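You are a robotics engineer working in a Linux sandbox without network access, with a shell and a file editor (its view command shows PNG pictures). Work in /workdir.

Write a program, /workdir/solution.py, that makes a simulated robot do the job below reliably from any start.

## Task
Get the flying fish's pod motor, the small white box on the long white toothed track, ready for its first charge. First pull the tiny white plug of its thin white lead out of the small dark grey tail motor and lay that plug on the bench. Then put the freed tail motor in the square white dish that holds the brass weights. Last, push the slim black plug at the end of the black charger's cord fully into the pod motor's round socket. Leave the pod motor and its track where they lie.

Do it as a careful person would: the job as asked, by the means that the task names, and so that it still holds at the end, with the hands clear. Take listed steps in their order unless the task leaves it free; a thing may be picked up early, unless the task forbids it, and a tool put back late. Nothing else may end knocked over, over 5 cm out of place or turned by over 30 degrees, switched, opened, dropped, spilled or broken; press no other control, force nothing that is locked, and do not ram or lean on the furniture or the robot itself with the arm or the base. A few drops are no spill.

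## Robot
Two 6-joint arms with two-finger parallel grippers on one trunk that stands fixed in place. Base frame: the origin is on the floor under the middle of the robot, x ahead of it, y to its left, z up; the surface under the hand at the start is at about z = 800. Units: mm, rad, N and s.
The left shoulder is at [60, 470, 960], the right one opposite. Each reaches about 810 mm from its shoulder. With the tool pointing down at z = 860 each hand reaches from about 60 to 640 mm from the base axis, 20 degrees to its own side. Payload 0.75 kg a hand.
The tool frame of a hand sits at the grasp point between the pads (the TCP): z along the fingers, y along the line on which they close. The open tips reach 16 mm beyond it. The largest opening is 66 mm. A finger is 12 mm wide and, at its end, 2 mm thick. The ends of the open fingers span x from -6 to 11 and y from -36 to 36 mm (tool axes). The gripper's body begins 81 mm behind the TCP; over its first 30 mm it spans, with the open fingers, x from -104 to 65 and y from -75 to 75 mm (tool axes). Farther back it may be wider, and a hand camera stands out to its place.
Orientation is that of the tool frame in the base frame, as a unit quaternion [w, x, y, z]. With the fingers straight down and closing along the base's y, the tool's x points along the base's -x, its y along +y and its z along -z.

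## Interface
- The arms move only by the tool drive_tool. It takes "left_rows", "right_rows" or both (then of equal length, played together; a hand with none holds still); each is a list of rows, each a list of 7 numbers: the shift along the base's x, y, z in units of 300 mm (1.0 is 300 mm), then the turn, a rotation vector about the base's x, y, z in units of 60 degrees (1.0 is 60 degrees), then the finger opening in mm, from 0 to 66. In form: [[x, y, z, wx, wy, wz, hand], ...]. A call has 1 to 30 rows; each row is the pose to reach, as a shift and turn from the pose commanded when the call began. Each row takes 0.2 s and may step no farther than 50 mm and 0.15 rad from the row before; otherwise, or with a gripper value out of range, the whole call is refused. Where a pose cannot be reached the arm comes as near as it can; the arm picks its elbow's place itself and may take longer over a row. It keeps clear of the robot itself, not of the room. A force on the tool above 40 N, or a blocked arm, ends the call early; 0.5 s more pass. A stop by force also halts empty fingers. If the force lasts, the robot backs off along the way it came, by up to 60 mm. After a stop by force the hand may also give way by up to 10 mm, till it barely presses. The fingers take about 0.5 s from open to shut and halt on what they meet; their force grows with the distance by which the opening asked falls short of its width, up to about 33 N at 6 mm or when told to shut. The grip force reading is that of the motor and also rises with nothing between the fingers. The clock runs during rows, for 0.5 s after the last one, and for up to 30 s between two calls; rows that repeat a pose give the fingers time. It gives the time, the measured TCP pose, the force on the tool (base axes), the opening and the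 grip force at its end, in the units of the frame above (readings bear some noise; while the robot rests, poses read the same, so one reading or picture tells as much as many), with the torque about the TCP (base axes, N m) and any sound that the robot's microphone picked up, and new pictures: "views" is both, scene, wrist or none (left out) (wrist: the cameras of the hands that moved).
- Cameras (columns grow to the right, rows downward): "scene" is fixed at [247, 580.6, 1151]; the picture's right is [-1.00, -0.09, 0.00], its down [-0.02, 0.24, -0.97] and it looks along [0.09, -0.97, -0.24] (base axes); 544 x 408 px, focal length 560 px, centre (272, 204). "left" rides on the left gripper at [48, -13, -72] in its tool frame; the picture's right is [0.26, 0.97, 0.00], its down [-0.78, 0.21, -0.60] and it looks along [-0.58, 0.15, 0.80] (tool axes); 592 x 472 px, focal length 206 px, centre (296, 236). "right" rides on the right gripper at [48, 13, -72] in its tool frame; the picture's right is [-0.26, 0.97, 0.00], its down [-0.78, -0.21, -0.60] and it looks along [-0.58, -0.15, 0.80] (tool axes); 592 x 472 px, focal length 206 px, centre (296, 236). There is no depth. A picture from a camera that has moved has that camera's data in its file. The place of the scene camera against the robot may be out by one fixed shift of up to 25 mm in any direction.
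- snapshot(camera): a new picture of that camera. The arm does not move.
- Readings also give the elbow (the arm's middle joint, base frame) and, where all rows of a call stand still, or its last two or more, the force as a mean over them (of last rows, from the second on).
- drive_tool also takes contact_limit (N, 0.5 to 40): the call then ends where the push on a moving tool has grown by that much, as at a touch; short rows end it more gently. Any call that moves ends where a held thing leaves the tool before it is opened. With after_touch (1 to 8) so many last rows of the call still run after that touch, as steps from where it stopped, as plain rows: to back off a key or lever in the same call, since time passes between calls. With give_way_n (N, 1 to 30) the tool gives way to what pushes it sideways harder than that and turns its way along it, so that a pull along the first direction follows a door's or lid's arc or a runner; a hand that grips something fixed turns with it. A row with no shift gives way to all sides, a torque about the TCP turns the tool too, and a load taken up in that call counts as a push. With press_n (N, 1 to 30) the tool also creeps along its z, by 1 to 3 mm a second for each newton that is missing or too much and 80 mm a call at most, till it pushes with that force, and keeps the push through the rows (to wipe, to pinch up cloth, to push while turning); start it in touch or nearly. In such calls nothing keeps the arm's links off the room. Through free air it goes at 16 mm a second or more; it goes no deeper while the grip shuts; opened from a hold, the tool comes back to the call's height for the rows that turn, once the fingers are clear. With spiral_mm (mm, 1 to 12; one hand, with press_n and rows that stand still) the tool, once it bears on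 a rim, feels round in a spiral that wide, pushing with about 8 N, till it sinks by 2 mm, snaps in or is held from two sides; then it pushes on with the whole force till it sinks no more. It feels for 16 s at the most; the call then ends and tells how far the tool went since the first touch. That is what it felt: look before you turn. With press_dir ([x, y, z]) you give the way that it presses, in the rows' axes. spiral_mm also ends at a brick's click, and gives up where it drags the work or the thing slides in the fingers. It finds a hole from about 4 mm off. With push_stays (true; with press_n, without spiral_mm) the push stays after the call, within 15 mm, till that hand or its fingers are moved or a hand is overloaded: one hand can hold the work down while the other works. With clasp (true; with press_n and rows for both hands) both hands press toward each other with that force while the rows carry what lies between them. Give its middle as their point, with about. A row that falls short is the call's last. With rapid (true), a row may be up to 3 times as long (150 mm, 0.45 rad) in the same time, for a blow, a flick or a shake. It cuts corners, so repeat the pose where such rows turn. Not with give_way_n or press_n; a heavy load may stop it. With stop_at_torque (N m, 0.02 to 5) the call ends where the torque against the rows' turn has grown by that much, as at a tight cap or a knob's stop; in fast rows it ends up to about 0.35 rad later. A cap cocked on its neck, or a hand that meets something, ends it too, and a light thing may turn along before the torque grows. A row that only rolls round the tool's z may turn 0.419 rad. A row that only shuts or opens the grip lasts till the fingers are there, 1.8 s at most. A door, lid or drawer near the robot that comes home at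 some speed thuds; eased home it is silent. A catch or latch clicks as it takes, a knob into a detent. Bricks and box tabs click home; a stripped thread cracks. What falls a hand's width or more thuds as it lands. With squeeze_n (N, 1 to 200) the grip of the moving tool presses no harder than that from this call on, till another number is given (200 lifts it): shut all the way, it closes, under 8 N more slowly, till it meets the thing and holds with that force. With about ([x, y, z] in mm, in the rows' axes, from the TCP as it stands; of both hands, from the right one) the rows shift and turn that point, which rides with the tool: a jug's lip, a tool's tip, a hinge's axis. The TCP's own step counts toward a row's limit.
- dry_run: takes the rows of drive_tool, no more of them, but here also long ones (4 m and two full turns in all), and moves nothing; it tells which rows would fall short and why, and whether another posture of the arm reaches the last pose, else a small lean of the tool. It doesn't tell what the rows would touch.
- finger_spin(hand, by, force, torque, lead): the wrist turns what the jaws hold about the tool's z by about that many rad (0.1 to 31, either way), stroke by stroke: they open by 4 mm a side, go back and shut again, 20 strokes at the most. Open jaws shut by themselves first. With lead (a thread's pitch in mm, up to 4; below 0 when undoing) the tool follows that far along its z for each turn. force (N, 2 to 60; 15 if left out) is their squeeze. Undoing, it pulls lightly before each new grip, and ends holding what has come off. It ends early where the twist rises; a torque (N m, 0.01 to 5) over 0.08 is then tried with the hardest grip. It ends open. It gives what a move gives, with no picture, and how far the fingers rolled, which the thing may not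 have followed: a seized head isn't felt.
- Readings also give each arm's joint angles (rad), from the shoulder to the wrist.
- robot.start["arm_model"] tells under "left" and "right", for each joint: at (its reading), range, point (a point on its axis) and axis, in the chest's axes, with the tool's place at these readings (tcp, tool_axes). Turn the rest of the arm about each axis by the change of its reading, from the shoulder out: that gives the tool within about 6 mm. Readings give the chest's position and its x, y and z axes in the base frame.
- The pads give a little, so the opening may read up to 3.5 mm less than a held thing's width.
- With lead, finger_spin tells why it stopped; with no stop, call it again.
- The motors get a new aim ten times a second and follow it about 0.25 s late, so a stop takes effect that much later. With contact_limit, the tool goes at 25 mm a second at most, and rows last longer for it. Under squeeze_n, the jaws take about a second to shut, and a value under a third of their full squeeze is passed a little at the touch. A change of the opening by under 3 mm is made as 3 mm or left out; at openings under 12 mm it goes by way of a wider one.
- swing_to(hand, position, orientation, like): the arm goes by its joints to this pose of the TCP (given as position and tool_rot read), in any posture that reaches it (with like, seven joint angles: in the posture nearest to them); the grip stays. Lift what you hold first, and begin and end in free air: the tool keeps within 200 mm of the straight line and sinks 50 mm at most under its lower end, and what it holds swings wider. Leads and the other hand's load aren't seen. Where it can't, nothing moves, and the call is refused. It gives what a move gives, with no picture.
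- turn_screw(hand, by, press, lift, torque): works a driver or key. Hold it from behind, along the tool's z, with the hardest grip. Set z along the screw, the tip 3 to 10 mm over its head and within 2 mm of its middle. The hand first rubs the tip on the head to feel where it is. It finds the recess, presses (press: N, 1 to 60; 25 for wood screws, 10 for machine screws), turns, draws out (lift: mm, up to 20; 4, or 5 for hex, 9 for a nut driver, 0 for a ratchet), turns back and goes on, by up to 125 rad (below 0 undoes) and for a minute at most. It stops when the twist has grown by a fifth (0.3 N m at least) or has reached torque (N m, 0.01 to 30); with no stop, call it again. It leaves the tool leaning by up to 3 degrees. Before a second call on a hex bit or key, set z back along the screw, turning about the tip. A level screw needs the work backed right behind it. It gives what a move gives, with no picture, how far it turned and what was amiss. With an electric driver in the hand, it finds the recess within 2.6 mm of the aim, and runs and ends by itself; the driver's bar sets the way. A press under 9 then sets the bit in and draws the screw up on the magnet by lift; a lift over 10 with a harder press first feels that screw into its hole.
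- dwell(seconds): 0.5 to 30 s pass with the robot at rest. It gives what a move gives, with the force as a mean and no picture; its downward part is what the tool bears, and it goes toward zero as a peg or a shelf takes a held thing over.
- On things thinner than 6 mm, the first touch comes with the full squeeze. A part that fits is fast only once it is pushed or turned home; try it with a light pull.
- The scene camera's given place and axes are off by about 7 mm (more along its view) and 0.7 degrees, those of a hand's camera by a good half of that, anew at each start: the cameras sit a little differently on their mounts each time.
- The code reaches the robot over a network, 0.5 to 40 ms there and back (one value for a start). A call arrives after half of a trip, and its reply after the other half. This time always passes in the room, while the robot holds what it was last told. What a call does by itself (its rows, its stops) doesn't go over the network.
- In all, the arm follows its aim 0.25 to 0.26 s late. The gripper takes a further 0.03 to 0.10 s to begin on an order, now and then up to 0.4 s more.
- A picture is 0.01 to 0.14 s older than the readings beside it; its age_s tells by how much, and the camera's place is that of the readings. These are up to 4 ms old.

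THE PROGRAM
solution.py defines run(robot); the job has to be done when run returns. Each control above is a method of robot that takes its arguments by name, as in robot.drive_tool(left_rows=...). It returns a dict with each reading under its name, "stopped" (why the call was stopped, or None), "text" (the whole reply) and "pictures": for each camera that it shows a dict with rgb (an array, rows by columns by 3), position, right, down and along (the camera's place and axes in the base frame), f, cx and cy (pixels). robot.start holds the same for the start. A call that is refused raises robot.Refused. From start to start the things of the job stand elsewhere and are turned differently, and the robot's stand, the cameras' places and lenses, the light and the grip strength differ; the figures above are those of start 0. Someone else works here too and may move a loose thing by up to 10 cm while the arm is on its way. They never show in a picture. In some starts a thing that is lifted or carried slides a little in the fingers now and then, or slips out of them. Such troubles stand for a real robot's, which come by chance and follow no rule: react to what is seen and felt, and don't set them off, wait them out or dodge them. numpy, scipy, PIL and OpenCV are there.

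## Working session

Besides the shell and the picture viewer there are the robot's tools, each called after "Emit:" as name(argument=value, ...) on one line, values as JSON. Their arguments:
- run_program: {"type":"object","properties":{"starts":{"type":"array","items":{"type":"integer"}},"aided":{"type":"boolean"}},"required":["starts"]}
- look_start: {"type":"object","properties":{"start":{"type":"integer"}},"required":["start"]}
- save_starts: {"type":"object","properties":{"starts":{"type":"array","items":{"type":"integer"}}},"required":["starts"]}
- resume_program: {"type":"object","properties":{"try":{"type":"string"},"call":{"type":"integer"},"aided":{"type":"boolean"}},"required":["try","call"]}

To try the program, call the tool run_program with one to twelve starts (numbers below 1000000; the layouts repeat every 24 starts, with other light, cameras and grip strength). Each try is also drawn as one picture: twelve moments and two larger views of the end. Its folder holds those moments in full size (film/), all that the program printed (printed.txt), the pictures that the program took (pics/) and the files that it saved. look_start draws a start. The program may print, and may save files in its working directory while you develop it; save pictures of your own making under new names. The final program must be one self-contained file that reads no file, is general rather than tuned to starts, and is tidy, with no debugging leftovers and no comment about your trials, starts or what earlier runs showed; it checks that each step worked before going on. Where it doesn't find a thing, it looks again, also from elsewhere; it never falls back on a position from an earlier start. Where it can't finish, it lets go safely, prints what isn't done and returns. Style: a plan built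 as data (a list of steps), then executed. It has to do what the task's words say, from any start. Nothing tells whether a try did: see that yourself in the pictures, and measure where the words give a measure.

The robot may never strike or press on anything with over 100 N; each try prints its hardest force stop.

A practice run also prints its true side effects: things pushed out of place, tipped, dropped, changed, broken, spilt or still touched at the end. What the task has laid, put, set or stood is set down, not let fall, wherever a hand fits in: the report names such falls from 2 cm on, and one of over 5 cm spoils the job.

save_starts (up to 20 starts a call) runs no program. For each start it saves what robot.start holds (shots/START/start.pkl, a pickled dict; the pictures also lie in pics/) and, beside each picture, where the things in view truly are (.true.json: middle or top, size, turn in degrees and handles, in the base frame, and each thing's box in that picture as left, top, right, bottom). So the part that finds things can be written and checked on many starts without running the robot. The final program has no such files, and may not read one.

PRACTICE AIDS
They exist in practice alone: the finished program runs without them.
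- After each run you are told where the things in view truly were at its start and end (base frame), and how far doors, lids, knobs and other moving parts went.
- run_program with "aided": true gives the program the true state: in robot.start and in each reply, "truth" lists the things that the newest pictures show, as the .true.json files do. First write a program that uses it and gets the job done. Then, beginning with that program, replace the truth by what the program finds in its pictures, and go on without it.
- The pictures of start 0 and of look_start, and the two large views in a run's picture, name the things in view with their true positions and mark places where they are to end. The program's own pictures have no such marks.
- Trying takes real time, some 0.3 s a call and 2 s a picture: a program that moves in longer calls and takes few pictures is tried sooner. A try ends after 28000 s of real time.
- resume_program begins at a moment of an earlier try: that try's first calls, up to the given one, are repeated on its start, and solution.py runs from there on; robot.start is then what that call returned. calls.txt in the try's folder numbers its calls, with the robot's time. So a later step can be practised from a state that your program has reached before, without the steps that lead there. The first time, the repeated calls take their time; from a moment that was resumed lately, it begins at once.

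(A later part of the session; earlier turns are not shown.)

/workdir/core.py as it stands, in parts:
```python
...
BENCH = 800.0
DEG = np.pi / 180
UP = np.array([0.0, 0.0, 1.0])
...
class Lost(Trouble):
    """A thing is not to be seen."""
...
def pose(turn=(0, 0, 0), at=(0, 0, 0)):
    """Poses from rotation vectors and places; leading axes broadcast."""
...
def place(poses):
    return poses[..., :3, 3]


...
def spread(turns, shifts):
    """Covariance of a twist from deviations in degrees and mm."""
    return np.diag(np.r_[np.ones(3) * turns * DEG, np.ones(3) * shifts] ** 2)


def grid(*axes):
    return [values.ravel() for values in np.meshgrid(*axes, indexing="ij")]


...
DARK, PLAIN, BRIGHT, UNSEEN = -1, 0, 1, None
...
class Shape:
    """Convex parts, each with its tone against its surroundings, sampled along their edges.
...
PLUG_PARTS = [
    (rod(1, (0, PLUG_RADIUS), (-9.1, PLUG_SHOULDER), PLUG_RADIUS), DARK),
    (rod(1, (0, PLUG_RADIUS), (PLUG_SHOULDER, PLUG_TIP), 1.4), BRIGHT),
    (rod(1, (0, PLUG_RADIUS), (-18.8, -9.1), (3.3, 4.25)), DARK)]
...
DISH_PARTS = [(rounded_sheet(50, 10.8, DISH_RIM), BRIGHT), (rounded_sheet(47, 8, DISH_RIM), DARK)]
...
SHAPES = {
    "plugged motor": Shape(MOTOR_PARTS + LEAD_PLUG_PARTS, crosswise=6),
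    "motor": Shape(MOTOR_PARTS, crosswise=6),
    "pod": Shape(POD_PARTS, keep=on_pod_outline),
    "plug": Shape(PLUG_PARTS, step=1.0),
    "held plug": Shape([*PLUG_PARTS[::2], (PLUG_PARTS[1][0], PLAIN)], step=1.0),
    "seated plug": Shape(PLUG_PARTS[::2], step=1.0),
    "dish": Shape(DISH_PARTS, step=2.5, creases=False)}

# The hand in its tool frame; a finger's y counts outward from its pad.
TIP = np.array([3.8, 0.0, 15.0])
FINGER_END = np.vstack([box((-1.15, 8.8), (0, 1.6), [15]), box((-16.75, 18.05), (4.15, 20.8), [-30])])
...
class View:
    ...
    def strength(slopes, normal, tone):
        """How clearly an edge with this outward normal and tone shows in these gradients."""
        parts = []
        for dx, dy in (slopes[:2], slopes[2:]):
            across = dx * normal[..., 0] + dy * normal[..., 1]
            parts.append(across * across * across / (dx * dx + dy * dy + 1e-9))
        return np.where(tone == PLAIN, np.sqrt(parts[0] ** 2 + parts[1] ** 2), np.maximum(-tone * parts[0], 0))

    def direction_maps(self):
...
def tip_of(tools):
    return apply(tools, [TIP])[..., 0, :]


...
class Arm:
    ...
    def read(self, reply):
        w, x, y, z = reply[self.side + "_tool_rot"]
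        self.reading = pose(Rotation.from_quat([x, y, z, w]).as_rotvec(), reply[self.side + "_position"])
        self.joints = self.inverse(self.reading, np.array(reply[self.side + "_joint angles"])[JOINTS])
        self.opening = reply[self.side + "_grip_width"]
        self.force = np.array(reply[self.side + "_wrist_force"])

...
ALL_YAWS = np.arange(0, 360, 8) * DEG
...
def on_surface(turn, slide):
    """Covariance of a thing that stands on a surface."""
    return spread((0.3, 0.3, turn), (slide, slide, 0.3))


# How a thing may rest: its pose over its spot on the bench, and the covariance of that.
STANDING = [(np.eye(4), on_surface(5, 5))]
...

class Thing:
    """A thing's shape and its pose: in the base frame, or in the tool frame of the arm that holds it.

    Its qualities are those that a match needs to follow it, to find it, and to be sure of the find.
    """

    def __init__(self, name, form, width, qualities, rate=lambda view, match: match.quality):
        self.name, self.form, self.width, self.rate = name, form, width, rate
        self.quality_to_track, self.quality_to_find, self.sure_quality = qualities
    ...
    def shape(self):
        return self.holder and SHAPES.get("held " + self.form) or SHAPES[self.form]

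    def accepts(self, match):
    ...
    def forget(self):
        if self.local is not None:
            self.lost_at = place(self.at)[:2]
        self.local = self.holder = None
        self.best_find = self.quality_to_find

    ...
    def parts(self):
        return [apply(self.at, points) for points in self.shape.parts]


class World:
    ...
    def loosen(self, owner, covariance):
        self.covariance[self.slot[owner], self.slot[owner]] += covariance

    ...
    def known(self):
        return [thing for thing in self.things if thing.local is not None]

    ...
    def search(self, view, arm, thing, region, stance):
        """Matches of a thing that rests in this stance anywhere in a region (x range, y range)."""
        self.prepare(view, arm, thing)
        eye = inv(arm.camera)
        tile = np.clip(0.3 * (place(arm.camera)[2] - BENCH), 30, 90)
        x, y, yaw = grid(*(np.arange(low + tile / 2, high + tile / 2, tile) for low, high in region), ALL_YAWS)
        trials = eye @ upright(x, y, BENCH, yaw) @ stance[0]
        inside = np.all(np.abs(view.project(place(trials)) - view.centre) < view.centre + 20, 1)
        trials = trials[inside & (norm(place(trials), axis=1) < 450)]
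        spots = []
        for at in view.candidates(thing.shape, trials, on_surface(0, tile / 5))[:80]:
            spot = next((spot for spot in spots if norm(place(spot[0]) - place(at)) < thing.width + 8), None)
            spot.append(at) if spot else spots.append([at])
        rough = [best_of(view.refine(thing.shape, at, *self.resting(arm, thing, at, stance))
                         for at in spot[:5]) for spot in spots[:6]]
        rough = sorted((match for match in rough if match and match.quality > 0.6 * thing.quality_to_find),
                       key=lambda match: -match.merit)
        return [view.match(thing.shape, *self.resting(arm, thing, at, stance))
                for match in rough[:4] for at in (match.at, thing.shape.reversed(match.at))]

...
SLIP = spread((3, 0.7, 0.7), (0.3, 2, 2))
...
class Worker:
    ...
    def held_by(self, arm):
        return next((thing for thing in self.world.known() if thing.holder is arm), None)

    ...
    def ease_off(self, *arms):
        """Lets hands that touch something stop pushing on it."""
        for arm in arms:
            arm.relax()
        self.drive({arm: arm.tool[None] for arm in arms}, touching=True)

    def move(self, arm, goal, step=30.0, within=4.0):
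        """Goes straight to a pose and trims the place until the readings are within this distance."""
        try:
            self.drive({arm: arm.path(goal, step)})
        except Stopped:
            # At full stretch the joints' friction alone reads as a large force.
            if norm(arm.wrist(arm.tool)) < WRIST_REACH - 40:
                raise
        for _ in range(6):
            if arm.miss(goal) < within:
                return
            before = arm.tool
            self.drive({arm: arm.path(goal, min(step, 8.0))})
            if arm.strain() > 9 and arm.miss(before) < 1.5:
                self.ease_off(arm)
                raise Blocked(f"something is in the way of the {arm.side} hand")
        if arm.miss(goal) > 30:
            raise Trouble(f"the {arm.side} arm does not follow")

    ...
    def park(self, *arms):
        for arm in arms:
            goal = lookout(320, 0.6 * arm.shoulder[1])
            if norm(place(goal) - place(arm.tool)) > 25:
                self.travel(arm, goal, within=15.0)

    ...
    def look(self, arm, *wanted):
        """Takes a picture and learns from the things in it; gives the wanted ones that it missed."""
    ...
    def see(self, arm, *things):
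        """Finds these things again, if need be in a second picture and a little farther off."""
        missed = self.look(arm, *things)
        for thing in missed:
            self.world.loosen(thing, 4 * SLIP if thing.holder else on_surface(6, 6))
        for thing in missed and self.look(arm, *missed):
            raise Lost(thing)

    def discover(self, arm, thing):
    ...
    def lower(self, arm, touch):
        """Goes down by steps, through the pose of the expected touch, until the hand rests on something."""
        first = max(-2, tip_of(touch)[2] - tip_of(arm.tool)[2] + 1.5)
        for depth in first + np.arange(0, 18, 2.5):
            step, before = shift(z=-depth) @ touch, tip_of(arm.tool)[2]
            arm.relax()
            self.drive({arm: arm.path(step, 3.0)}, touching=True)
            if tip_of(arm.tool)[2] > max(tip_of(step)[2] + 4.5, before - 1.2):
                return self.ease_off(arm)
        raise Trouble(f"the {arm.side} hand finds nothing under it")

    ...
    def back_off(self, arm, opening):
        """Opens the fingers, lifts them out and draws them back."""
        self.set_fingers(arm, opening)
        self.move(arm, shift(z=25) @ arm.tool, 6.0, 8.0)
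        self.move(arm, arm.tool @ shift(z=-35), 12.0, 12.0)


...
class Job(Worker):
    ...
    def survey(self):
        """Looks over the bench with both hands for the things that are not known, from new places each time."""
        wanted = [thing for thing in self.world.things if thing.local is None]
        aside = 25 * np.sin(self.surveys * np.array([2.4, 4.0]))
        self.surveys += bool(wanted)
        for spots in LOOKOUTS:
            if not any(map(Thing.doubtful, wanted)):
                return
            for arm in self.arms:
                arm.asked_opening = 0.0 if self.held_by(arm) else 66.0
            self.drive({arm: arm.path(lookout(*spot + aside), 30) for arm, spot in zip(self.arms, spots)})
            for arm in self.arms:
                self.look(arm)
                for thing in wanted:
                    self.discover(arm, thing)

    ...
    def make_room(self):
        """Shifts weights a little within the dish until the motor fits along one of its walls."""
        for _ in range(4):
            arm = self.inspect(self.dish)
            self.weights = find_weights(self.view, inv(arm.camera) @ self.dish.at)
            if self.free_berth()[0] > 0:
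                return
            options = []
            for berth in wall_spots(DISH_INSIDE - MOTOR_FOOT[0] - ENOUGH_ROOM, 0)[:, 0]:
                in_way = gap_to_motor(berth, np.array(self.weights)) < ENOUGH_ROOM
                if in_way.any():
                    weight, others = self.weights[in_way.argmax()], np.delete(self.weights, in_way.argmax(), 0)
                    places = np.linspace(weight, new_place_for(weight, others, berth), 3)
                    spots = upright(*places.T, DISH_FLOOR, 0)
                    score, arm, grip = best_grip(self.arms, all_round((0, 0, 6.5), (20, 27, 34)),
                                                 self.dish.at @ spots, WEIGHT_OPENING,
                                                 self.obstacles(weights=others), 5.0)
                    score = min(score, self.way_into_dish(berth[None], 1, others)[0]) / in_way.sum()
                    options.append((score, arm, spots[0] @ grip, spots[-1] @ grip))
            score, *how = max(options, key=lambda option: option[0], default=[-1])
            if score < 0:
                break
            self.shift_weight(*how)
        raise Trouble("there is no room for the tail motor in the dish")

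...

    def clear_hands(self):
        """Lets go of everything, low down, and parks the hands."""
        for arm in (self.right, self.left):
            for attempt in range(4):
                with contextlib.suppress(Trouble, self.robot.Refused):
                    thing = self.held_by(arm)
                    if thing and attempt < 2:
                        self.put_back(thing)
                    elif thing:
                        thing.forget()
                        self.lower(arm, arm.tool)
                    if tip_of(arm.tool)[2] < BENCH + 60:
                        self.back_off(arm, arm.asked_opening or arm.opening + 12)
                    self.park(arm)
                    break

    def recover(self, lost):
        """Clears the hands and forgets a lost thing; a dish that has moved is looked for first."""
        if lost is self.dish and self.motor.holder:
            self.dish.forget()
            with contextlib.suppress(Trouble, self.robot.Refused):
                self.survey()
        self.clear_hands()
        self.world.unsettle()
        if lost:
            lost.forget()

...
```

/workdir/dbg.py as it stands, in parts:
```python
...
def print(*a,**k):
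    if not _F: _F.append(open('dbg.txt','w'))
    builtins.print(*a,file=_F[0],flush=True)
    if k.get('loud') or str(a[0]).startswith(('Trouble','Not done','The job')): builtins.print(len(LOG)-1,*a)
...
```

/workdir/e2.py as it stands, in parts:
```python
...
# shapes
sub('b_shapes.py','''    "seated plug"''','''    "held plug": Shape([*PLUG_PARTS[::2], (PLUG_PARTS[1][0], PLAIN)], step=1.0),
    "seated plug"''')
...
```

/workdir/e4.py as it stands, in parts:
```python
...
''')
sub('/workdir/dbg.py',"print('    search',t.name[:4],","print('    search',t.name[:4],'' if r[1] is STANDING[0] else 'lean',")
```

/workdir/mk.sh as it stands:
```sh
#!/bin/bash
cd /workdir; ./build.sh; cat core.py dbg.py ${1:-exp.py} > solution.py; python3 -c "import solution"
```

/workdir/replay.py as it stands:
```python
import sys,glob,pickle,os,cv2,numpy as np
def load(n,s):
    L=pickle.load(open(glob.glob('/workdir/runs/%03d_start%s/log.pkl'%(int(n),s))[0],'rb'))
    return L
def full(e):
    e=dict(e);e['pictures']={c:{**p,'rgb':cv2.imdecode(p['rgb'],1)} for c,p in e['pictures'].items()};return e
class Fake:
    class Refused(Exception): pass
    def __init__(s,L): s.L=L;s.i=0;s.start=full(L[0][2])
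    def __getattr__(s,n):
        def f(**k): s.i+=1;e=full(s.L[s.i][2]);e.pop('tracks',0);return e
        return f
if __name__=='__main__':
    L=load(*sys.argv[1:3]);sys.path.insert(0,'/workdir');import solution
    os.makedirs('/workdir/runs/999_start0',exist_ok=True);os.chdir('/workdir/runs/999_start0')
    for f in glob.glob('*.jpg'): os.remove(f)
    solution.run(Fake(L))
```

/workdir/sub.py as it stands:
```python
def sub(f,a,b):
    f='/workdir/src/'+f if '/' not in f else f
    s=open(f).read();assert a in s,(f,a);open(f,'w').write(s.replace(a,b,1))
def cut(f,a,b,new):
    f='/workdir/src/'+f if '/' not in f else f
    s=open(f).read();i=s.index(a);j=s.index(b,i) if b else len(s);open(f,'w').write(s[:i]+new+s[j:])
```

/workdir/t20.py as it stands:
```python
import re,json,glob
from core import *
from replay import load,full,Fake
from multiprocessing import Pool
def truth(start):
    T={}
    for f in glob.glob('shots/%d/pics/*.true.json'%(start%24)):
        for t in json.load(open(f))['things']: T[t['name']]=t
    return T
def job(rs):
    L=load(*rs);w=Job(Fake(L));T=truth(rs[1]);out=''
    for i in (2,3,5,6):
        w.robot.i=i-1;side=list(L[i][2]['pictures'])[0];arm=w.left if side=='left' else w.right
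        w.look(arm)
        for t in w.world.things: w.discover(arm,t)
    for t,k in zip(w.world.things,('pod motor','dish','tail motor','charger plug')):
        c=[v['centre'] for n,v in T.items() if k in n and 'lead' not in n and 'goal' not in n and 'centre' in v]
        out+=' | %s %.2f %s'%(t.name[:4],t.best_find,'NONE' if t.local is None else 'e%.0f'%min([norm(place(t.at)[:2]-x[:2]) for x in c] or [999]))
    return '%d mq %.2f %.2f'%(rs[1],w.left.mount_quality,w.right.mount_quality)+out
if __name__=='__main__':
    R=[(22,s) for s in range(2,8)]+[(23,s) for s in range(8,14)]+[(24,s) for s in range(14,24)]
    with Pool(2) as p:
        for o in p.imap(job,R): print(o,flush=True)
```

```bash
cd /workdir; cp -r src src_bak8; cat sub.py; cat dbg.py exp.py; grep -n "stance" src/*.py t20.py | cut -c1-150
```

```text
def sub(f,a,b):
    f='/workdir/src/'+f if '/' not in f else f
    s=open(f).read();assert a in s,(f,a);open(f,'w').write(s.replace(a,b,1))
def cut(f,a,b,new):
    f='/workdir/src/'+f if '/' not in f else f
    s=open(f).read();i=s.index(a);j=s.index(b,i) if b else len(s);open(f,'w').write(s[:i]+new+s[j:])


# ================= DEBUG =================
import pickle,time,traceback
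np.set_printoptions(precision=1,suppress=True,linewidth=220)
import builtins
_F=[]
def print(*a,**k):
    if not _F: _F.append(open('dbg.txt','w'))
    builtins.print(*a,file=_F[0],flush=True)
    if k.get('loud') or str(a[0]).startswith(('Trouble','Not done','The job')): builtins.print(len(LOG)-1,*a)
LOG=[];STATE=dict(n=0,items=[],line='',t0=time.time())
def _overlay(view,items):
    o=cv2.resize(view.rgb[:340,96:496,::-1],None,fx=2,fy=2,interpolation=cv2.INTER_CUBIC);o=(255*(np.clip(o,0,255)/255)**.75).astype('u1');off=np.array([96,0]);s=2
    for shape,at,ok in items:
        _,px,n,t,wt=view.edges(shape,at)
        for p,ww in list(zip((px-off)*s+.5,wt))[::2]:
            if ww>0 and abs(p).max()<5000: cv2.circle(o,(int(p[0]*8),int(p[1]*8)),4,(0,255,0) if ok else (0,0,255),-1,cv2.LINE_AA,3)
    return o
class Rec:
    def __init__(s,r): s.r=r;s.start=r.start;s.Refused=r.Refused;s.keep('start',{},r.start)
    def keep(s,name,kw,o):
        e={k:v for k,v in o.items() if k!='pictures'};e['pictures']={c:{k:(cv2.imencode('.png',v)[1] if k=='rgb' else v) for k,v in p.items()} for c,p in o.get('pictures',{}).items()};LOG.append((name,kw,e))
    def __getattr__(s,name):
        def f(**kw):
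            o=getattr(s.r,name)(**kw);s.keep(name,kw,o)
            if o.get('stopped') or 'reach' in o['text'] or o.get('sound') or 'heard' in o['text']: print('   !',len(LOG)-1,o.get('stopped'),[l for l in o['text'].split('\n') if not l.startswith(('left','right','chest','clock'))])
            return o
        return f
VERBOSE=True
def _wrap(cls,name):
    def deco(f):
        old=getattr(cls,name);setattr(cls,name,lambda *a,**k:f(old,*a,**k))
    return deco
@_wrap(Worker,'drive')
def _(old,s,paths,*aa,**k):
    o=old(s,paths,*aa,**k)
    for a,p in paths.items():
        if VERBOSE: print('%3d mv %s n%d t%.0f'%(len(LOG)-1,a.side[0],len(p),LOG[-1][2]['clock']),tip_of(a.tool),'err',tip_of(a.tool)-tip_of(p[-1]),turn_of(a.tool@inv(p[-1]))/DEG,'F',a.force.round(),'w',a.opening)
    return o
@_wrap(Worker,'set_fingers')
def _(old,s,a,w):
    old(s,a,w);print('%3d fingers %s %.0f ->'%(len(LOG)-1,a.side[0],w),a.opening,LOG[-1][2][a.side+'_grip_force'],tip_of(a.tool),'F',a.force.round())
@_wrap(World,'track')
def _(old,s,v,a,t,*r):
    g,_,d=s.expect(a,t);m=old(s,v,a,t,*r);LOG[-1][2].setdefault('tracks',[]).append(dict(name=t.name,side=a.side,shape=[k for k in SHAPES if SHAPES[k] is t.shape][0],guess=g,doubt=d,free=np.packbits(v.free>0),at=m and m.at,q=m and m.quality,ok=t.accepts(m),held=t.holder and t.holder.side,cam=a.camera,tool=a.tool))
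    if m:
        e=twist_of(inv(g)@m.at);STATE['line']+=' | %s d%.0f q%.2f s%.2f e%.1f/%.1f m%.0f%s'%(t.name[:4],norm(place(g)),m.quality,m.shown,norm(e[3:]),norm(e[:3])/DEG,m.surprise,'' if t.accepts(m) else ' X');STATE['items'].append((t.shape,m.at,t.accepts(m)))
    else: STATE['line']+=' | %s none'%t.name[:4]
    return m
@_wrap(World,'search')
def _(old,s,v,a,t,*r):
    m=old(s,v,a,t,*r);print('    search',t.name[:4],'' if r[1] is STANDING[0] else 'lean',*['%.2f/%.2f@%.0f,%.0f,%.0f'%(t.rate(v,k),k.shown,*place(a.camera@k.at)[:2],yaw_of(a.camera@k.at)/DEG) for k in sorted(filter(None,m),key=lambda k:-t.rate(v,k))[:3]]);return m
@_wrap(Job,'plug_offset')
def _(old,s):
    r=old(s);print('    REL',r,turn_of(inv(s.pod.at)@s.plug.at)/DEG);return r
_fw=find_weights
def find_weights(*a):
    r=_fw(*a);print('    weights',np.array(r).tolist() and np.array(r).round(1).tolist());return r
@_wrap(Worker,'look')
def _(old,s,a,*w,**k):
    STATE.update(items=[],line='');r=old(s,a,*w,**k);n=len(LOG)-1;print('%3d look %s'%(n,a.side[0])+STATE['line'])
    o=_overlay(s.view,STATE['items']);cv2.putText(o,'%d %s'%(n,a.side[0]),(4,24),0,.8,(0,255,255),2);cv2.imwrite('o%03d.jpg'%n,o);return r
def finish(job):
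    for t in job.world.known(): print('est',t.name,place(t.at),round(yaw_of(t.at)/DEG,1))
    print('offsets',[a.offsets/DEG for a in job.arms],'calls',len(LOG),'real',round(time.time()-STATE['t0']))
    pickle.dump(LOG,open('log.pkl','wb'))
_run=run
_Job_init=Job.__init__
def _init(s,r): _Job_init(s,r);STATE['job']=s
Job.__init__=_init
for _n in 'survey stage unplug make_room shift_weight stow connect enter_socket push_home push check_connection clear_hands put_back'.split():
    def _mk(n):
        old=getattr(Job,n)
        def f(s,*a,**k):
            print('==',n,'t',LOG[-1][2]['clock']);r=old(s,*a,**k)
            if r is not None: print('   ->',r)
            return r
        setattr(Job,n,f);return old,f
    _o,_f=_mk(_n)
    for _s in PLAN: _s.actions[:]=[_f if x is _o else x for x in _s.actions]
def run(robot):
    try: _run(Rec(robot))
    except Exception: print(traceback.format_exc()[-700:],loud=True)
    finish(STATE['job'])
src/c_vision.py:115:        """For each sample, the distance along its normal to the best edge, and that edge's strength."""
src/c_vision.py:124:        distance = steps[best[1] + 1] + np.clip((before[best] - after[best]) / bend / 4, -0.5, 0.5)
src/c_vision.py:125:        return distance, middle[best] * (merit[best] > 0)
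src/c_vision.py:135:            distance, strength = self.nearest_edges(pixels, normals, tones, radius)
src/c_vision.py:140:                trust = 0.3 * weights * clear / (1 + (3 * (distance - rates @ step) / radius) ** 2)
src/c_vision.py:142:                step = np.linalg.solve(information + inv(doubt), rates.T * trust @ distance + pull)
src/c_vision.py:144:        hit = weights * clear * np.exp(-(distance - rates @ step) ** 2)
src/e_world.py:125:    def search(self, view, arm, thing, region, stance):
src/e_world.py:126:        """Matches of a thing that rests in this stance anywhere in a region (x range, y range)."""
src/e_world.py:131:        trials = eye @ upright(x, y, BENCH, yaw) @ stance[0]
src/e_world.py:138:        rough = [best_of(view.refine(thing.shape, at, *self.resting(arm, thing, at, stance))
src/e_world.py:142:        return [view.match(thing.shape, *self.resting(arm, thing, at, stance))
src/e_world.py:145:    def resting(self, arm, thing, at, stance):
src/e_world.py:146:        """Guess and covariance for a thing seen at a rough pose, given only its stance on the bench."""
src/e_world.py:147:        found, centred = arm.camera @ at, stance[0] @ shift(*thing.shape.middle)
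src/e_world.py:150:        found = upright(*middle, yaw_of(found)) @ shift(*-place(centred)) @ stance[0]
src/e_world.py:152:        doubt = rates @ self.covariance[self.slot[arm], self.slot[arm]] @ rates.T + stance[1]
src/e_world.py:155:    def adopt(self, arm, thing, match, stance):
src/e_world.py:157:        self.assume(thing, level(arm.camera @ match.at, BENCH) @ stance[0], stance[1] + on_surface(30, 50))
src/e_world.py:167:    return best_of(view.match(fingers, inv(arm.mount) @ pose(at=distance * sight), spread(0.3, 3.0), False)
src/e_world.py:168:                   for distance in range(-15, 16, 5))
src/e_world.py:199:        distance = norm(centres - centres[score.argmax()], axis=1)
src/e_world.py:200:        weights.append(centres[(distance < 4) & (score > 0.85 * score.max())].mean(0))
src/e_world.py:201:        score[distance < 2 * WEIGHT_RADIUS] = 0
src/f_plan.py:18:    """For each pose, the least distance of these points of it from the obstacles."""
src/f_plan.py:83:    """The distance between the motor's foot and weights."""
src/f_plan.py:89:    """The motor's least distance from the walls and the weights; all is in the dish's frame."""
src/g_worker.py:74:        """Goes straight to a pose and trims the place until the readings are within this distance."""
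src/g_worker.py:149:        searches = [(WORK_AREA, stance) for stance in STANDING]
src/g_worker.py:151:            searches += [(thing.lost_at[:, None] + about(80), stance) for stance in LEANING]
src/g_worker.py:153:        for region, stance in searches:
src/g_worker.py:156:            for match in filter(thing.accepts, self.world.search(self.view, arm, thing, region, stance)):
src/g_worker.py:157:                quality = thing.rate(self.view, match) - (1 - match.shown) / 2 - 0.003 * place(stance[0])[2]
src/g_worker.py:160:                    best, thing.best_find = (match, stance), quality
src/g_worker.py:197:        def short_by(distance):
src/g_worker.py:198:            return thing.at @ (shift(z=distance) @ grip if from_above else grip @ shift(z=-distance))
src/h_steps.py:248:        for distance, (arm, grip) in itertools.product((78, 115), sides):
src/h_steps.py:249:            self.travel(arm, self.pod.at @ grip @ shift(z=-distance), BENCH + 80, 15.0)
src/h_steps.py:316:                self.recover(trouble.thing if isinstance(trouble, Lost) else None)
```

```bash
cd /workdir; cat > tidy1.py <<'EOF'
from sub import *
cut('e_world.py','# How a thing may rest','class Thing:','''# How a thing may rest: its pose over its spot on the bench, the covariance of that, and by how much
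# better a match has to be before it is believed.
Stance = collections.namedtuple("Stance", "at doubt handicap")
STANDING = [Stance(np.eye(4), on_surface(5, 5), 0.0)]
LEANING = [Stance(pose(np.array(turn) * DEG, 11 * UP), spread((8, 8, 5), 5), 0.033)
           for turn in ((20, 0, 0), (-20, 0, 0), (0, 25, 0), (0, -25, 0))]


''')
import re
f='/workdir/src/e_world.py';s=open(f).read();s=s.replace('stance[0]','stance.at').replace('stance[1]','stance.doubt');s='\n'+s if not s.startswith('\n\n') else s;open(f,'w').write(s)
sub('g_worker.py','0.003 * place(stance[0])[2]','stance.handicap')
sub('e_world.py','''            spot = next((spot for spot in spots if norm(place(spot[0]) - place(at)) < thing.width + 8), None)
            spot.append(at) if spot else spots.append([at])
''','''            near = [spot for spot in spots if norm(place(spot[0]) - place(at)) < thing.width + 8]
            if near:
                near[0].append(at)
            else:
                spots.append([at])
''')
sub('e_world.py','''        x, y, yaw = grid(*(np.arange(low + tile / 2, high + tile / 2, tile) for low, high in region), ALL_YAWS)
''','''        x, y, yaw = grid(*(np.arange(low, high, tile) + tile / 2 for low, high in region), ALL_YAWS)
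''')
sub('e_world.py','''        return self.holder and SHAPES.get("held " + self.form) or SHAPES[self.form]
''','''        return (HELD_SHAPES if self.holder else SHAPES)[self.form]
''')
sub('b_shapes.py','''    "held plug": Shape([*PLUG_PARTS[::2], (PLUG_PARTS[1][0], PLAIN)], step=1.0),
''','')
sub('b_shapes.py','''    "dish": Shape(DISH_PARTS, step=2.5, creases=False)}
''','''    "dish": Shape(DISH_PARTS, step=2.5, creases=False)}
# A held plug's barrel also shows against the white pod, where it is not the brighter of the two.
HELD_SHAPES = {**SHAPES, "plug": Shape([*PLUG_PARTS[::2], (PLUG_PARTS[1][0], PLAIN)], step=1.0)}
''')
sub('g_worker.py','''        for thing in missed:
            self.world.loosen(thing, 4 * SLIP if thing.holder else on_surface(6, 6))
        for thing in missed and self.look(arm, *missed):
            raise Lost(thing)
''','''        if not missed:
            return
        for thing in missed:
            self.world.loosen(thing, 4 * SLIP if thing.holder else on_surface(6, 6))
        missed = self.look(arm, *missed)
        if missed:
            raise Lost(missed[0])
''')
sub('g_worker.py','''                return self.ease_off(arm)
''','''                self.ease_off(arm)
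                return
''')
cut('h_steps.py','    def clear_hands(self):','    def recover(','''    def clear_hand(self, arm, put_back):
        """Puts back what a hand holds, or else lowers it where it is; lets go and parks the hand."""
        thing = self.held_by(arm)
        if thing and put_back:
            self.put_back(thing)
        elif thing:
            thing.forget()
            self.lower(arm, arm.tool)
        if tip_of(arm.tool)[2] < BENCH + 60:
            self.back_off(arm, arm.asked_opening or arm.opening + 12)
        self.park(arm)

    def clear_hands(self):
        for arm in (self.right, self.left):
            for put_back in (True, True, False, False):
                with contextlib.suppress(Trouble, self.robot.Refused):
                    self.clear_hand(arm, put_back)
                    break

''')
sub('/workdir/dbg.py','shape=[k for k in SHAPES if SHAPES[k] is t.shape][0]','shape=t.form')
EOF
python3 tidy1.py; ./mk.sh; awk 'length>110{print FILENAME": "FNR": "length}' src/*.py; python3 -m pyflakes core.py 2>&1 | head; python3 -m flake8 --version 2>&1 | head -1; python3 -m pycodestyle --version 2>&1 | head -1; grep -n -B4 "what is known" core.py
```

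```text
src/c_vision.py: 37: 111
src/h_steps.py: 23: 112
src/h_steps.py: 111: 111
python3.13: No module named pyflakes
python3.13: No module named flake8
python3.13: No module named pycodestyle
625-            self.band[1 - edge] = self.band[edge] - way * width
626-        self.band += far * (self.lead - np.clip(self.lead, *self.band))
627-
628-
629:# ---------------------------------------------------------------- what is known
```

```bash
cd /workdir; cat > tidy2.py <<'EOF'
from sub import *
sub('c_vision.py','''        return np.where(tone == PLAIN, np.sqrt(parts[0] ** 2 + parts[1] ** 2), np.maximum(-tone * parts[0], 0))
''','''        either_way = np.sqrt(parts[0] ** 2 + parts[1] ** 2)
        return np.where(tone == PLAIN, either_way, np.maximum(-tone * parts[0], 0))
''')
sub('h_steps.py','"""Looks over the bench with both hands for the things that are not known, from new places each time."""','"""Looks over the bench with both hands, from new places each time, for what is not known."""')
sub('h_steps.py','''                    weight, others = self.weights[in_way.argmax()], np.delete(self.weights, in_way.argmax(), 0)
''','''                    first = in_way.argmax()
                    weight, others = self.weights[first], np.delete(self.weights, first, 0)
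''')
EOF
python3 tidy2.py; ./mk.sh; cat > unused.py <<'EOF'
import ast,collections,re
src=open('/workdir/core.py').read();t=ast.parse(src)
names=set()
for n in ast.walk(t):
    if isinstance(n,(ast.FunctionDef,ast.ClassDef)): names.add(n.name)
    if isinstance(n,ast.Name) and isinstance(n.ctx,ast.Store): names.add(n.id)
    if isinstance(n,ast.Attribute) and isinstance(n.ctx,ast.Store): names.add(n.attr)
    if isinstance(n,ast.alias): names.add(n.asname or n.name)
    if isinstance(n,ast.arg): names.add(n.arg)
print([n for n in names if len(re.findall(r'\b'+n+r'\b',src))<2])
for f in ast.walk(t):
    if isinstance(f,ast.FunctionDef):
        st={n.id for n in ast.walk(f) if isinstance(n,ast.Name) and isinstance(n.ctx,ast.Store)}|{a.arg for a in f.args.args}
        ld={n.id for n in ast.walk(f) if isinstance(n,ast.Name) and isinstance(n.ctx,ast.Load)}
        if st-ld-{'_','self'}: print(f.name,st-ld-{'_','self'})
print(max(map(len,src.split('\n'))))
EOF
python3 unused.py; grep -n "#" core.py | grep -v -- "-----" | cut -c1-160
```

```text
['ray']
on_pod_outline {'x'}
110
190:# Each thing's frame lies on the surface under it, with y along its length.
239:# A held plug's barrel also shows against the white pod, where it is not the brighter of the two.
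242:# The hand in its tool frame; a finger's y counts outward from its pad.
642:# How a thing may rest: its pose over its spot on the bench, the covariance of that, and by how much
643:# better a match has to be before it is believed.
1045:            # At full stretch the joints' friction alone reads as a large force.
1252:FIRM_PUSH = 30.0  # N, as read: about half of it is the joints' friction
```

Emit:
run_program(starts=[48,49,50,51,52,53,54,55,56,57,58,59])

```text
start 48: the program ran to its end; ended at 357 s after 213 calls; force stops 0; side effects: none; picture: runs/028_start48/film.png
truly, at the start (base frame, mm): tail motor middle [490.0, -130.0, 813.0], turned 0.0 degrees; parts dish middle [459.0, -18.0, 811.0], turned 95.0 degrees; charger plug middle [370.0, -261.0, 805.0], turned 0.0 degrees; pod motor middle [354.0, -24.0, 823.0], turned 0.0 degrees; pod power switch middle [347.0, -16.0, 843.0], slid to 0.0 (shut 0.0, open 6.0); toothed track middle [350.0, -25.0, 802.0], slid to -0.0 (shut -130.0, open 140.0); brass ballast weight middle [439.0, -20.0, 811.0], turned 95.0 degrees; charger cord middle [346.0, -399.0, 803.0]; brass ballast weight middle [457.0, 2.0, 811.0], turned 95.0 degrees; brass ballast weight middle [481.0, -36.0, 811.0], turned 95.0 degrees; rocker arm middle [490.0, -130.0, 840.0], turned to 0.0 degrees (shut 0.0, open 35.0); battery charger middle [509.0, -447.0, 815.0], turned -2.0 degrees; battery lid catch middle [493.0, 177.0, 832.0], slid to 0.0 (shut 0.0, open 7.0); battery lid middle [496.0, 210.0, 829.0], turned to -0.0 degrees (shut 0.0, open 105.0); tail lead middle [524.0, -117.0, 804.0]; dive key middle [536.0, 177.0, 829.0], slid to -0.0 (shut 0.0, open 2.0)
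truly, at the end (base frame, mm): tail lead plug middle [468.0, -169.0, 803.0], turned 29.0 degrees; tail motor middle [482.0, -17.0, 817.0], turned 4.0 degrees; parts dish middle [458.0, -19.0, 811.0], turned 96.0 degrees; charger plug middle [347.0, -61.0, 830.0], turned 0.0 degrees; pod motor middle [357.0, -24.0, 823.0], turned 0.0 degrees; charger cord middle [345.0, -356.0, 805.0]; pod power switch middle [350.0, -16.0, 843.0], slid to 0.0 (shut 0.0, open 6.0); remote control middle [530.0, 210.0, 814.0], turned -90.0 degrees; battery charger middle [509.0, -447.0, 815.0], turned -2.0 degrees; dive key middle [536.0, 177.0, 829.0], slid to -0.0 (shut 0.0, open 2.0); toothed track middle [353.0, -25.0, 802.0], slid to 0.1 (shut -130.0, open 140.0); climb key middle [559.0, 177.0, 829.0], slid to -0.0 (shut 0.0, open 2.0); brass ballast weight middle [458.0, -43.0, 811.0], turned 95.0 degrees; tail lead middle [523.0, -113.0, 803.0]; brass ballast weight middle [439.0, -21.0, 811.0], turned 96.0 degrees; rocker arm middle [482.0, -17.0, 844.0], turned to -0.0 degrees (shut 0.0, open 35.0)
truly, parts that move: pod power switch slides from 0 (shut) to 6 (open) mm: 0 at the start, 0 to 0 on the way, 0 at the end; toothed track slides from -130 (shut) to 140 (open) mm: -0 at the start, -0 to 0.1 on the way, 0.1 at the end; rocker arm turns from 0 (shut) to 35 (open) degrees: 0 at the start, 0 to 0 on the way, -0 at the end; battery lid catch slides from 0 (shut) to 7 (open) mm: 0 at the start, 0 to 0 on the way, 0 at the end; battery lid turns from 0 (shut) to 105 (open) degrees: -0 at the start, -0 to -0 on the way, -0 at the end; dive key slides from 0 (shut) to 2 (open) mm: -0 at the start, -0 to -0 on the way, -0 at the end; climb key slides from 0 (shut) to 2 (open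) mm: -0 at the start, -0 to -0 on the way, -0 at the end
213 The job is done.

start 49: the program ran to its end; ended at 389 s after 225 calls; force stops 0; side effects: none; picture: runs/028_start49/film.png
truly, at the start (base frame, mm): tail motor middle [490.0, -80.0, 813.0], turned 0.0 degrees; parts dish middle [458.0, 76.0, 811.0], turned -76.0 degrees; charger plug middle [370.0, -211.0, 805.0], turned 0.0 degrees; pod motor middle [354.0, 26.0, 823.0], turned 0.0 degrees; toothed track middle [350.0, 25.0, 802.0], slid to -0.0 (shut -130.0, open 140.0); brass ballast weight middle [434.0, 91.0, 811.0], turned -76.0 degrees; brass ballast weight middle [463.0, 57.0, 811.0], turned -76.0 degrees; brass ballast weight middle [477.0, 81.0, 811.0], turned -76.0 degrees; battery lid catch middle [493.0, 227.0, 832.0], slid to 0.0 (shut 0.0, open 7.0); rocker arm middle [490.0, -80.0, 840.0], turned to 0.0 degrees (shut 0.0, open 35.0); battery lid middle [496.0, 260.0, 829.0], turned to -0.0 degrees (shut 0.0, open 105.0); dive key middle [536.0, 227.0, 829.0], slid to -0.0 (shut 0.0, open 2.0); tail lead middle [521.0, -62.0, 804.0]; climb key middle [559.0, 227.0, 829.0], slid to -0.0 (shut 0.0, open 2.0); remote control middle [530.0, 260.0, 814.0], turned -90.0 degrees; tail right key middle [548.0, 281.0, 829.0], slid to -0.0 (shut 0.0, open 2.0)
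truly, at the end (base frame, mm): tail motor middle [439.0, 68.0, 817.0], turned 14.0 degrees; parts dish middle [462.0, 73.0, 811.0], turned -75.0 degrees; charger plug middle [348.0, -11.0, 830.0], turned 1.0 degrees; pod motor middle [358.0, 26.0, 823.0], turned 1.0 degrees; charger cord middle [346.0, -302.0, 805.0]; battery lid middle [496.0, 260.0, 829.0], turned to -0.0 degrees (shut 0.0, open 105.0); battery lid catch middle [493.0, 227.0, 832.0], slid to 0.0 (shut 0.0, open 7.0); pod power switch middle [351.0, 33.0, 843.0], slid to -0.0 (shut 0.0, open 6.0); battery charger middle [509.0, -397.0, 815.0], turned -2.0 degrees; rocker arm middle [439.0, 68.0, 844.0], turned to 0.0 degrees (shut 0.0, open 35.0); dive key middle [536.0, 227.0, 829.0], slid to -0.0 (shut 0.0, open 2.0); remote control middle [530.0, 260.0, 814.0], turned -90.0 degrees; tail right key middle [548.0, 281.0, 829.0], slid to -0.0 (shut 0.0, open 2.0); tail left key middle [548.0, 303.0, 829.0], slid to -0.0 (shut 0.0, open 2.0); brass ballast weight middle [462.0, 92.0, 811.0], turned -75.0 degrees; climb key middle [559.0, 227.0, 829.0], slid to -0.0 (shut 0.0, open 2.0)
truly, parts that move: toothed track slides from -130 (shut) to 140 (open) mm: -0 at the start, -0 to -0 on the way, -0 at the end; battery lid catch slides from 0 (shut) to 7 (open) mm: 0 at the start, 0 to 0 on the way, 0 at the end; rocker arm turns from 0 (shut) to 35 (open) degrees: 0 at the start, 0 to 0 on the way, 0 at the end; battery lid turns from 0 (shut) to 105 (open) degrees: -0 at the start, -0 to -0 on the way, -0 at the end; dive key slides from 0 (shut) to 2 (open) mm: -0 at the start, -0 to -0 on the way, -0 at the end; climb key slides from 0 (shut) to 2 (open) mm: -0 at the start, -0 to -0 on the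 way, -0 at the end; tail right key slides from 0 (shut) to 2 (open) mm: -0 at the start, -0 to -0 on the way, -0 at the end; pod power switch slides from 0 (shut) to 6 (open) mm: 0 at the start, 0 to 0 on the way, -0 at the end
225 The job is done.

start 50: the program ran to its end; ended at 403 s after 254 calls; force stops 0; side effects: none; picture: runs/028_start50/film.png
truly, at the start (base frame, mm): tail motor middle [540.0, -80.0, 813.0], turned 0.0 degrees; parts dish middle [540.0, 112.0, 811.0], turned -74.0 degrees; charger plug middle [420.0, -211.0, 805.0], turned 0.0 degrees; pod motor middle [404.0, 26.0, 823.0], turned 0.0 degrees; toothed track middle [400.0, 25.0, 802.0], slid to -0.0 (shut -130.0, open 140.0); brass ballast weight middle [515.0, 126.0, 811.0], turned -74.0 degrees; brass ballast weight middle [546.0, 93.0, 811.0], turned -74.0 degrees; brass ballast weight middle [559.0, 118.0, 811.0], turned -74.0 degrees; battery lid catch middle [543.0, 227.0, 832.0], slid to 0.0 (shut 0.0, open 7.0); rocker arm middle [540.0, -80.0, 840.0], turned to 0.0 degrees (shut 0.0, open 35.0); battery lid middle [546.0, 260.0, 829.0], turned to -0.0 degrees (shut 0.0, open 105.0); dive key middle [586.0, 227.0, 829.0], slid to -0.0 (shut 0.0, open 2.0); remote power switch middle [577.0, 264.0, 831.0], slid to 0.0 (shut 0.0, open 8.0); tail lead middle [571.0, -61.0, 804.0]; climb key middle [609.0, 227.0, 829.0], slid to -0.0 (shut 0.0, open 2.0); remote control middle [580.0, 260.0, 814.0], turned -90.0 degrees
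truly, at the end (base frame, mm): tail motor middle [521.0, 103.0, 817.0], turned 17.0 degrees; parts dish middle [543.0, 108.0, 811.0], turned -73.0 degrees; charger plug middle [396.0, -12.0, 830.0], turned 0.0 degrees; pod motor middle [406.0, 26.0, 823.0], turned 0.0 degrees; charger cord middle [395.0, -305.0, 805.0]; battery lid middle [546.0, 260.0, 829.0], turned to -0.0 degrees (shut 0.0, open 105.0); battery lid catch middle [543.0, 227.0, 832.0], slid to 0.0 (shut 0.0, open 7.0); pod power switch middle [399.0, 33.0, 843.0], slid to -0.0 (shut 0.0, open 6.0); rocker arm middle [521.0, 103.0, 844.0], turned to 0.0 degrees (shut 0.0, open 35.0); remote power switch middle [577.0, 264.0, 831.0], slid to 0.0 (shut 0.0, open 8.0); toothed track middle [402.0, 24.0, 802.0], slid to -0.0 (shut -130.0, open 140.0); battery charger middle [559.0, -397.0, 815.0], turned -2.0 degrees; dive key middle [586.0, 227.0, 829.0], slid to -0.0 (shut 0.0, open 2.0); remote control middle [580.0, 260.0, 814.0], turned -90.0 degrees; brass ballast weight middle [543.0, 127.0, 811.0], turned -73.0 degrees; channel switch middle [610.0, 256.0, 831.0], slid to 8.0 (shut 0.0, open 8.0)
truly, parts that move: toothed track slides from -130 (shut) to 140 (open) mm: -0 at the start, -0 to -0 on the way, -0 at the end; battery lid catch slides from 0 (shut) to 7 (open) mm: 0 at the start, 0 to 0 on the way, 0 at the end; rocker arm turns from 0 (shut) to 35 (open) degrees: 0 at the start, 0 to 0 on the way, 0 at the end; battery lid turns from 0 (shut) to 105 (open) degrees: -0 at the start, -0 to -0 on the way, -0 at the end; dive key slides from 0 (shut) to 2 (open) mm: -0 at the start, -0 to -0 on the way, -0 at the end; remote power switch slides from 0 (shut) to 8 (open) mm: 0 at the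 start, 0 to 0 on the way, 0 at the end; climb key slides from 0 (shut) to 2 (open) mm: -0 at the start, -0 to -0 on the way, -0 at the end; pod power switch slides from 0 (shut) to 6 (open) mm: 0 at the start, 0 to 0 on the way, -0 at the end
254 The job is done.

start 51: the program ran to its end; ended at 359 s after 206 calls; force stops 0; side effects: none; picture: runs/028_start51/film.png
truly, at the start (base frame, mm): tail motor middle [490.0, -130.0, 813.0], turned 0.0 degrees; parts dish middle [494.0, 79.0, 811.0], turned 80.0 degrees; charger plug middle [370.0, -261.0, 805.0], turned 0.0 degrees; pod motor middle [354.0, -24.0, 823.0], turned 0.0 degrees; toothed track middle [350.0, -25.0, 802.0], slid to -0.0 (shut -130.0, open 140.0); brass ballast weight middle [474.0, 83.0, 811.0], turned 80.0 degrees; brass ballast weight middle [498.0, 99.0, 811.0], turned 80.0 degrees; battery lid catch middle [493.0, 177.0, 832.0], slid to 0.0 (shut 0.0, open 7.0); brass ballast weight middle [510.0, 56.0, 811.0], turned 80.0 degrees; battery lid middle [496.0, 210.0, 829.0], turned to -0.0 degrees (shut 0.0, open 105.0); dive key middle [536.0, 177.0, 829.0], slid to -0.0 (shut 0.0, open 2.0); rocker arm middle [490.0, -130.0, 840.0], turned to 0.0 degrees (shut 0.0, open 35.0); climb key middle [559.0, 177.0, 829.0], slid to -0.0 (shut 0.0, open 2.0); remote control middle [530.0, 210.0, 814.0], turned -90.0 degrees; tail right key middle [548.0, 231.0, 829.0], slid to -0.0 (shut 0.0, open 2.0); tail lead middle [524.0, -111.0, 804.0]
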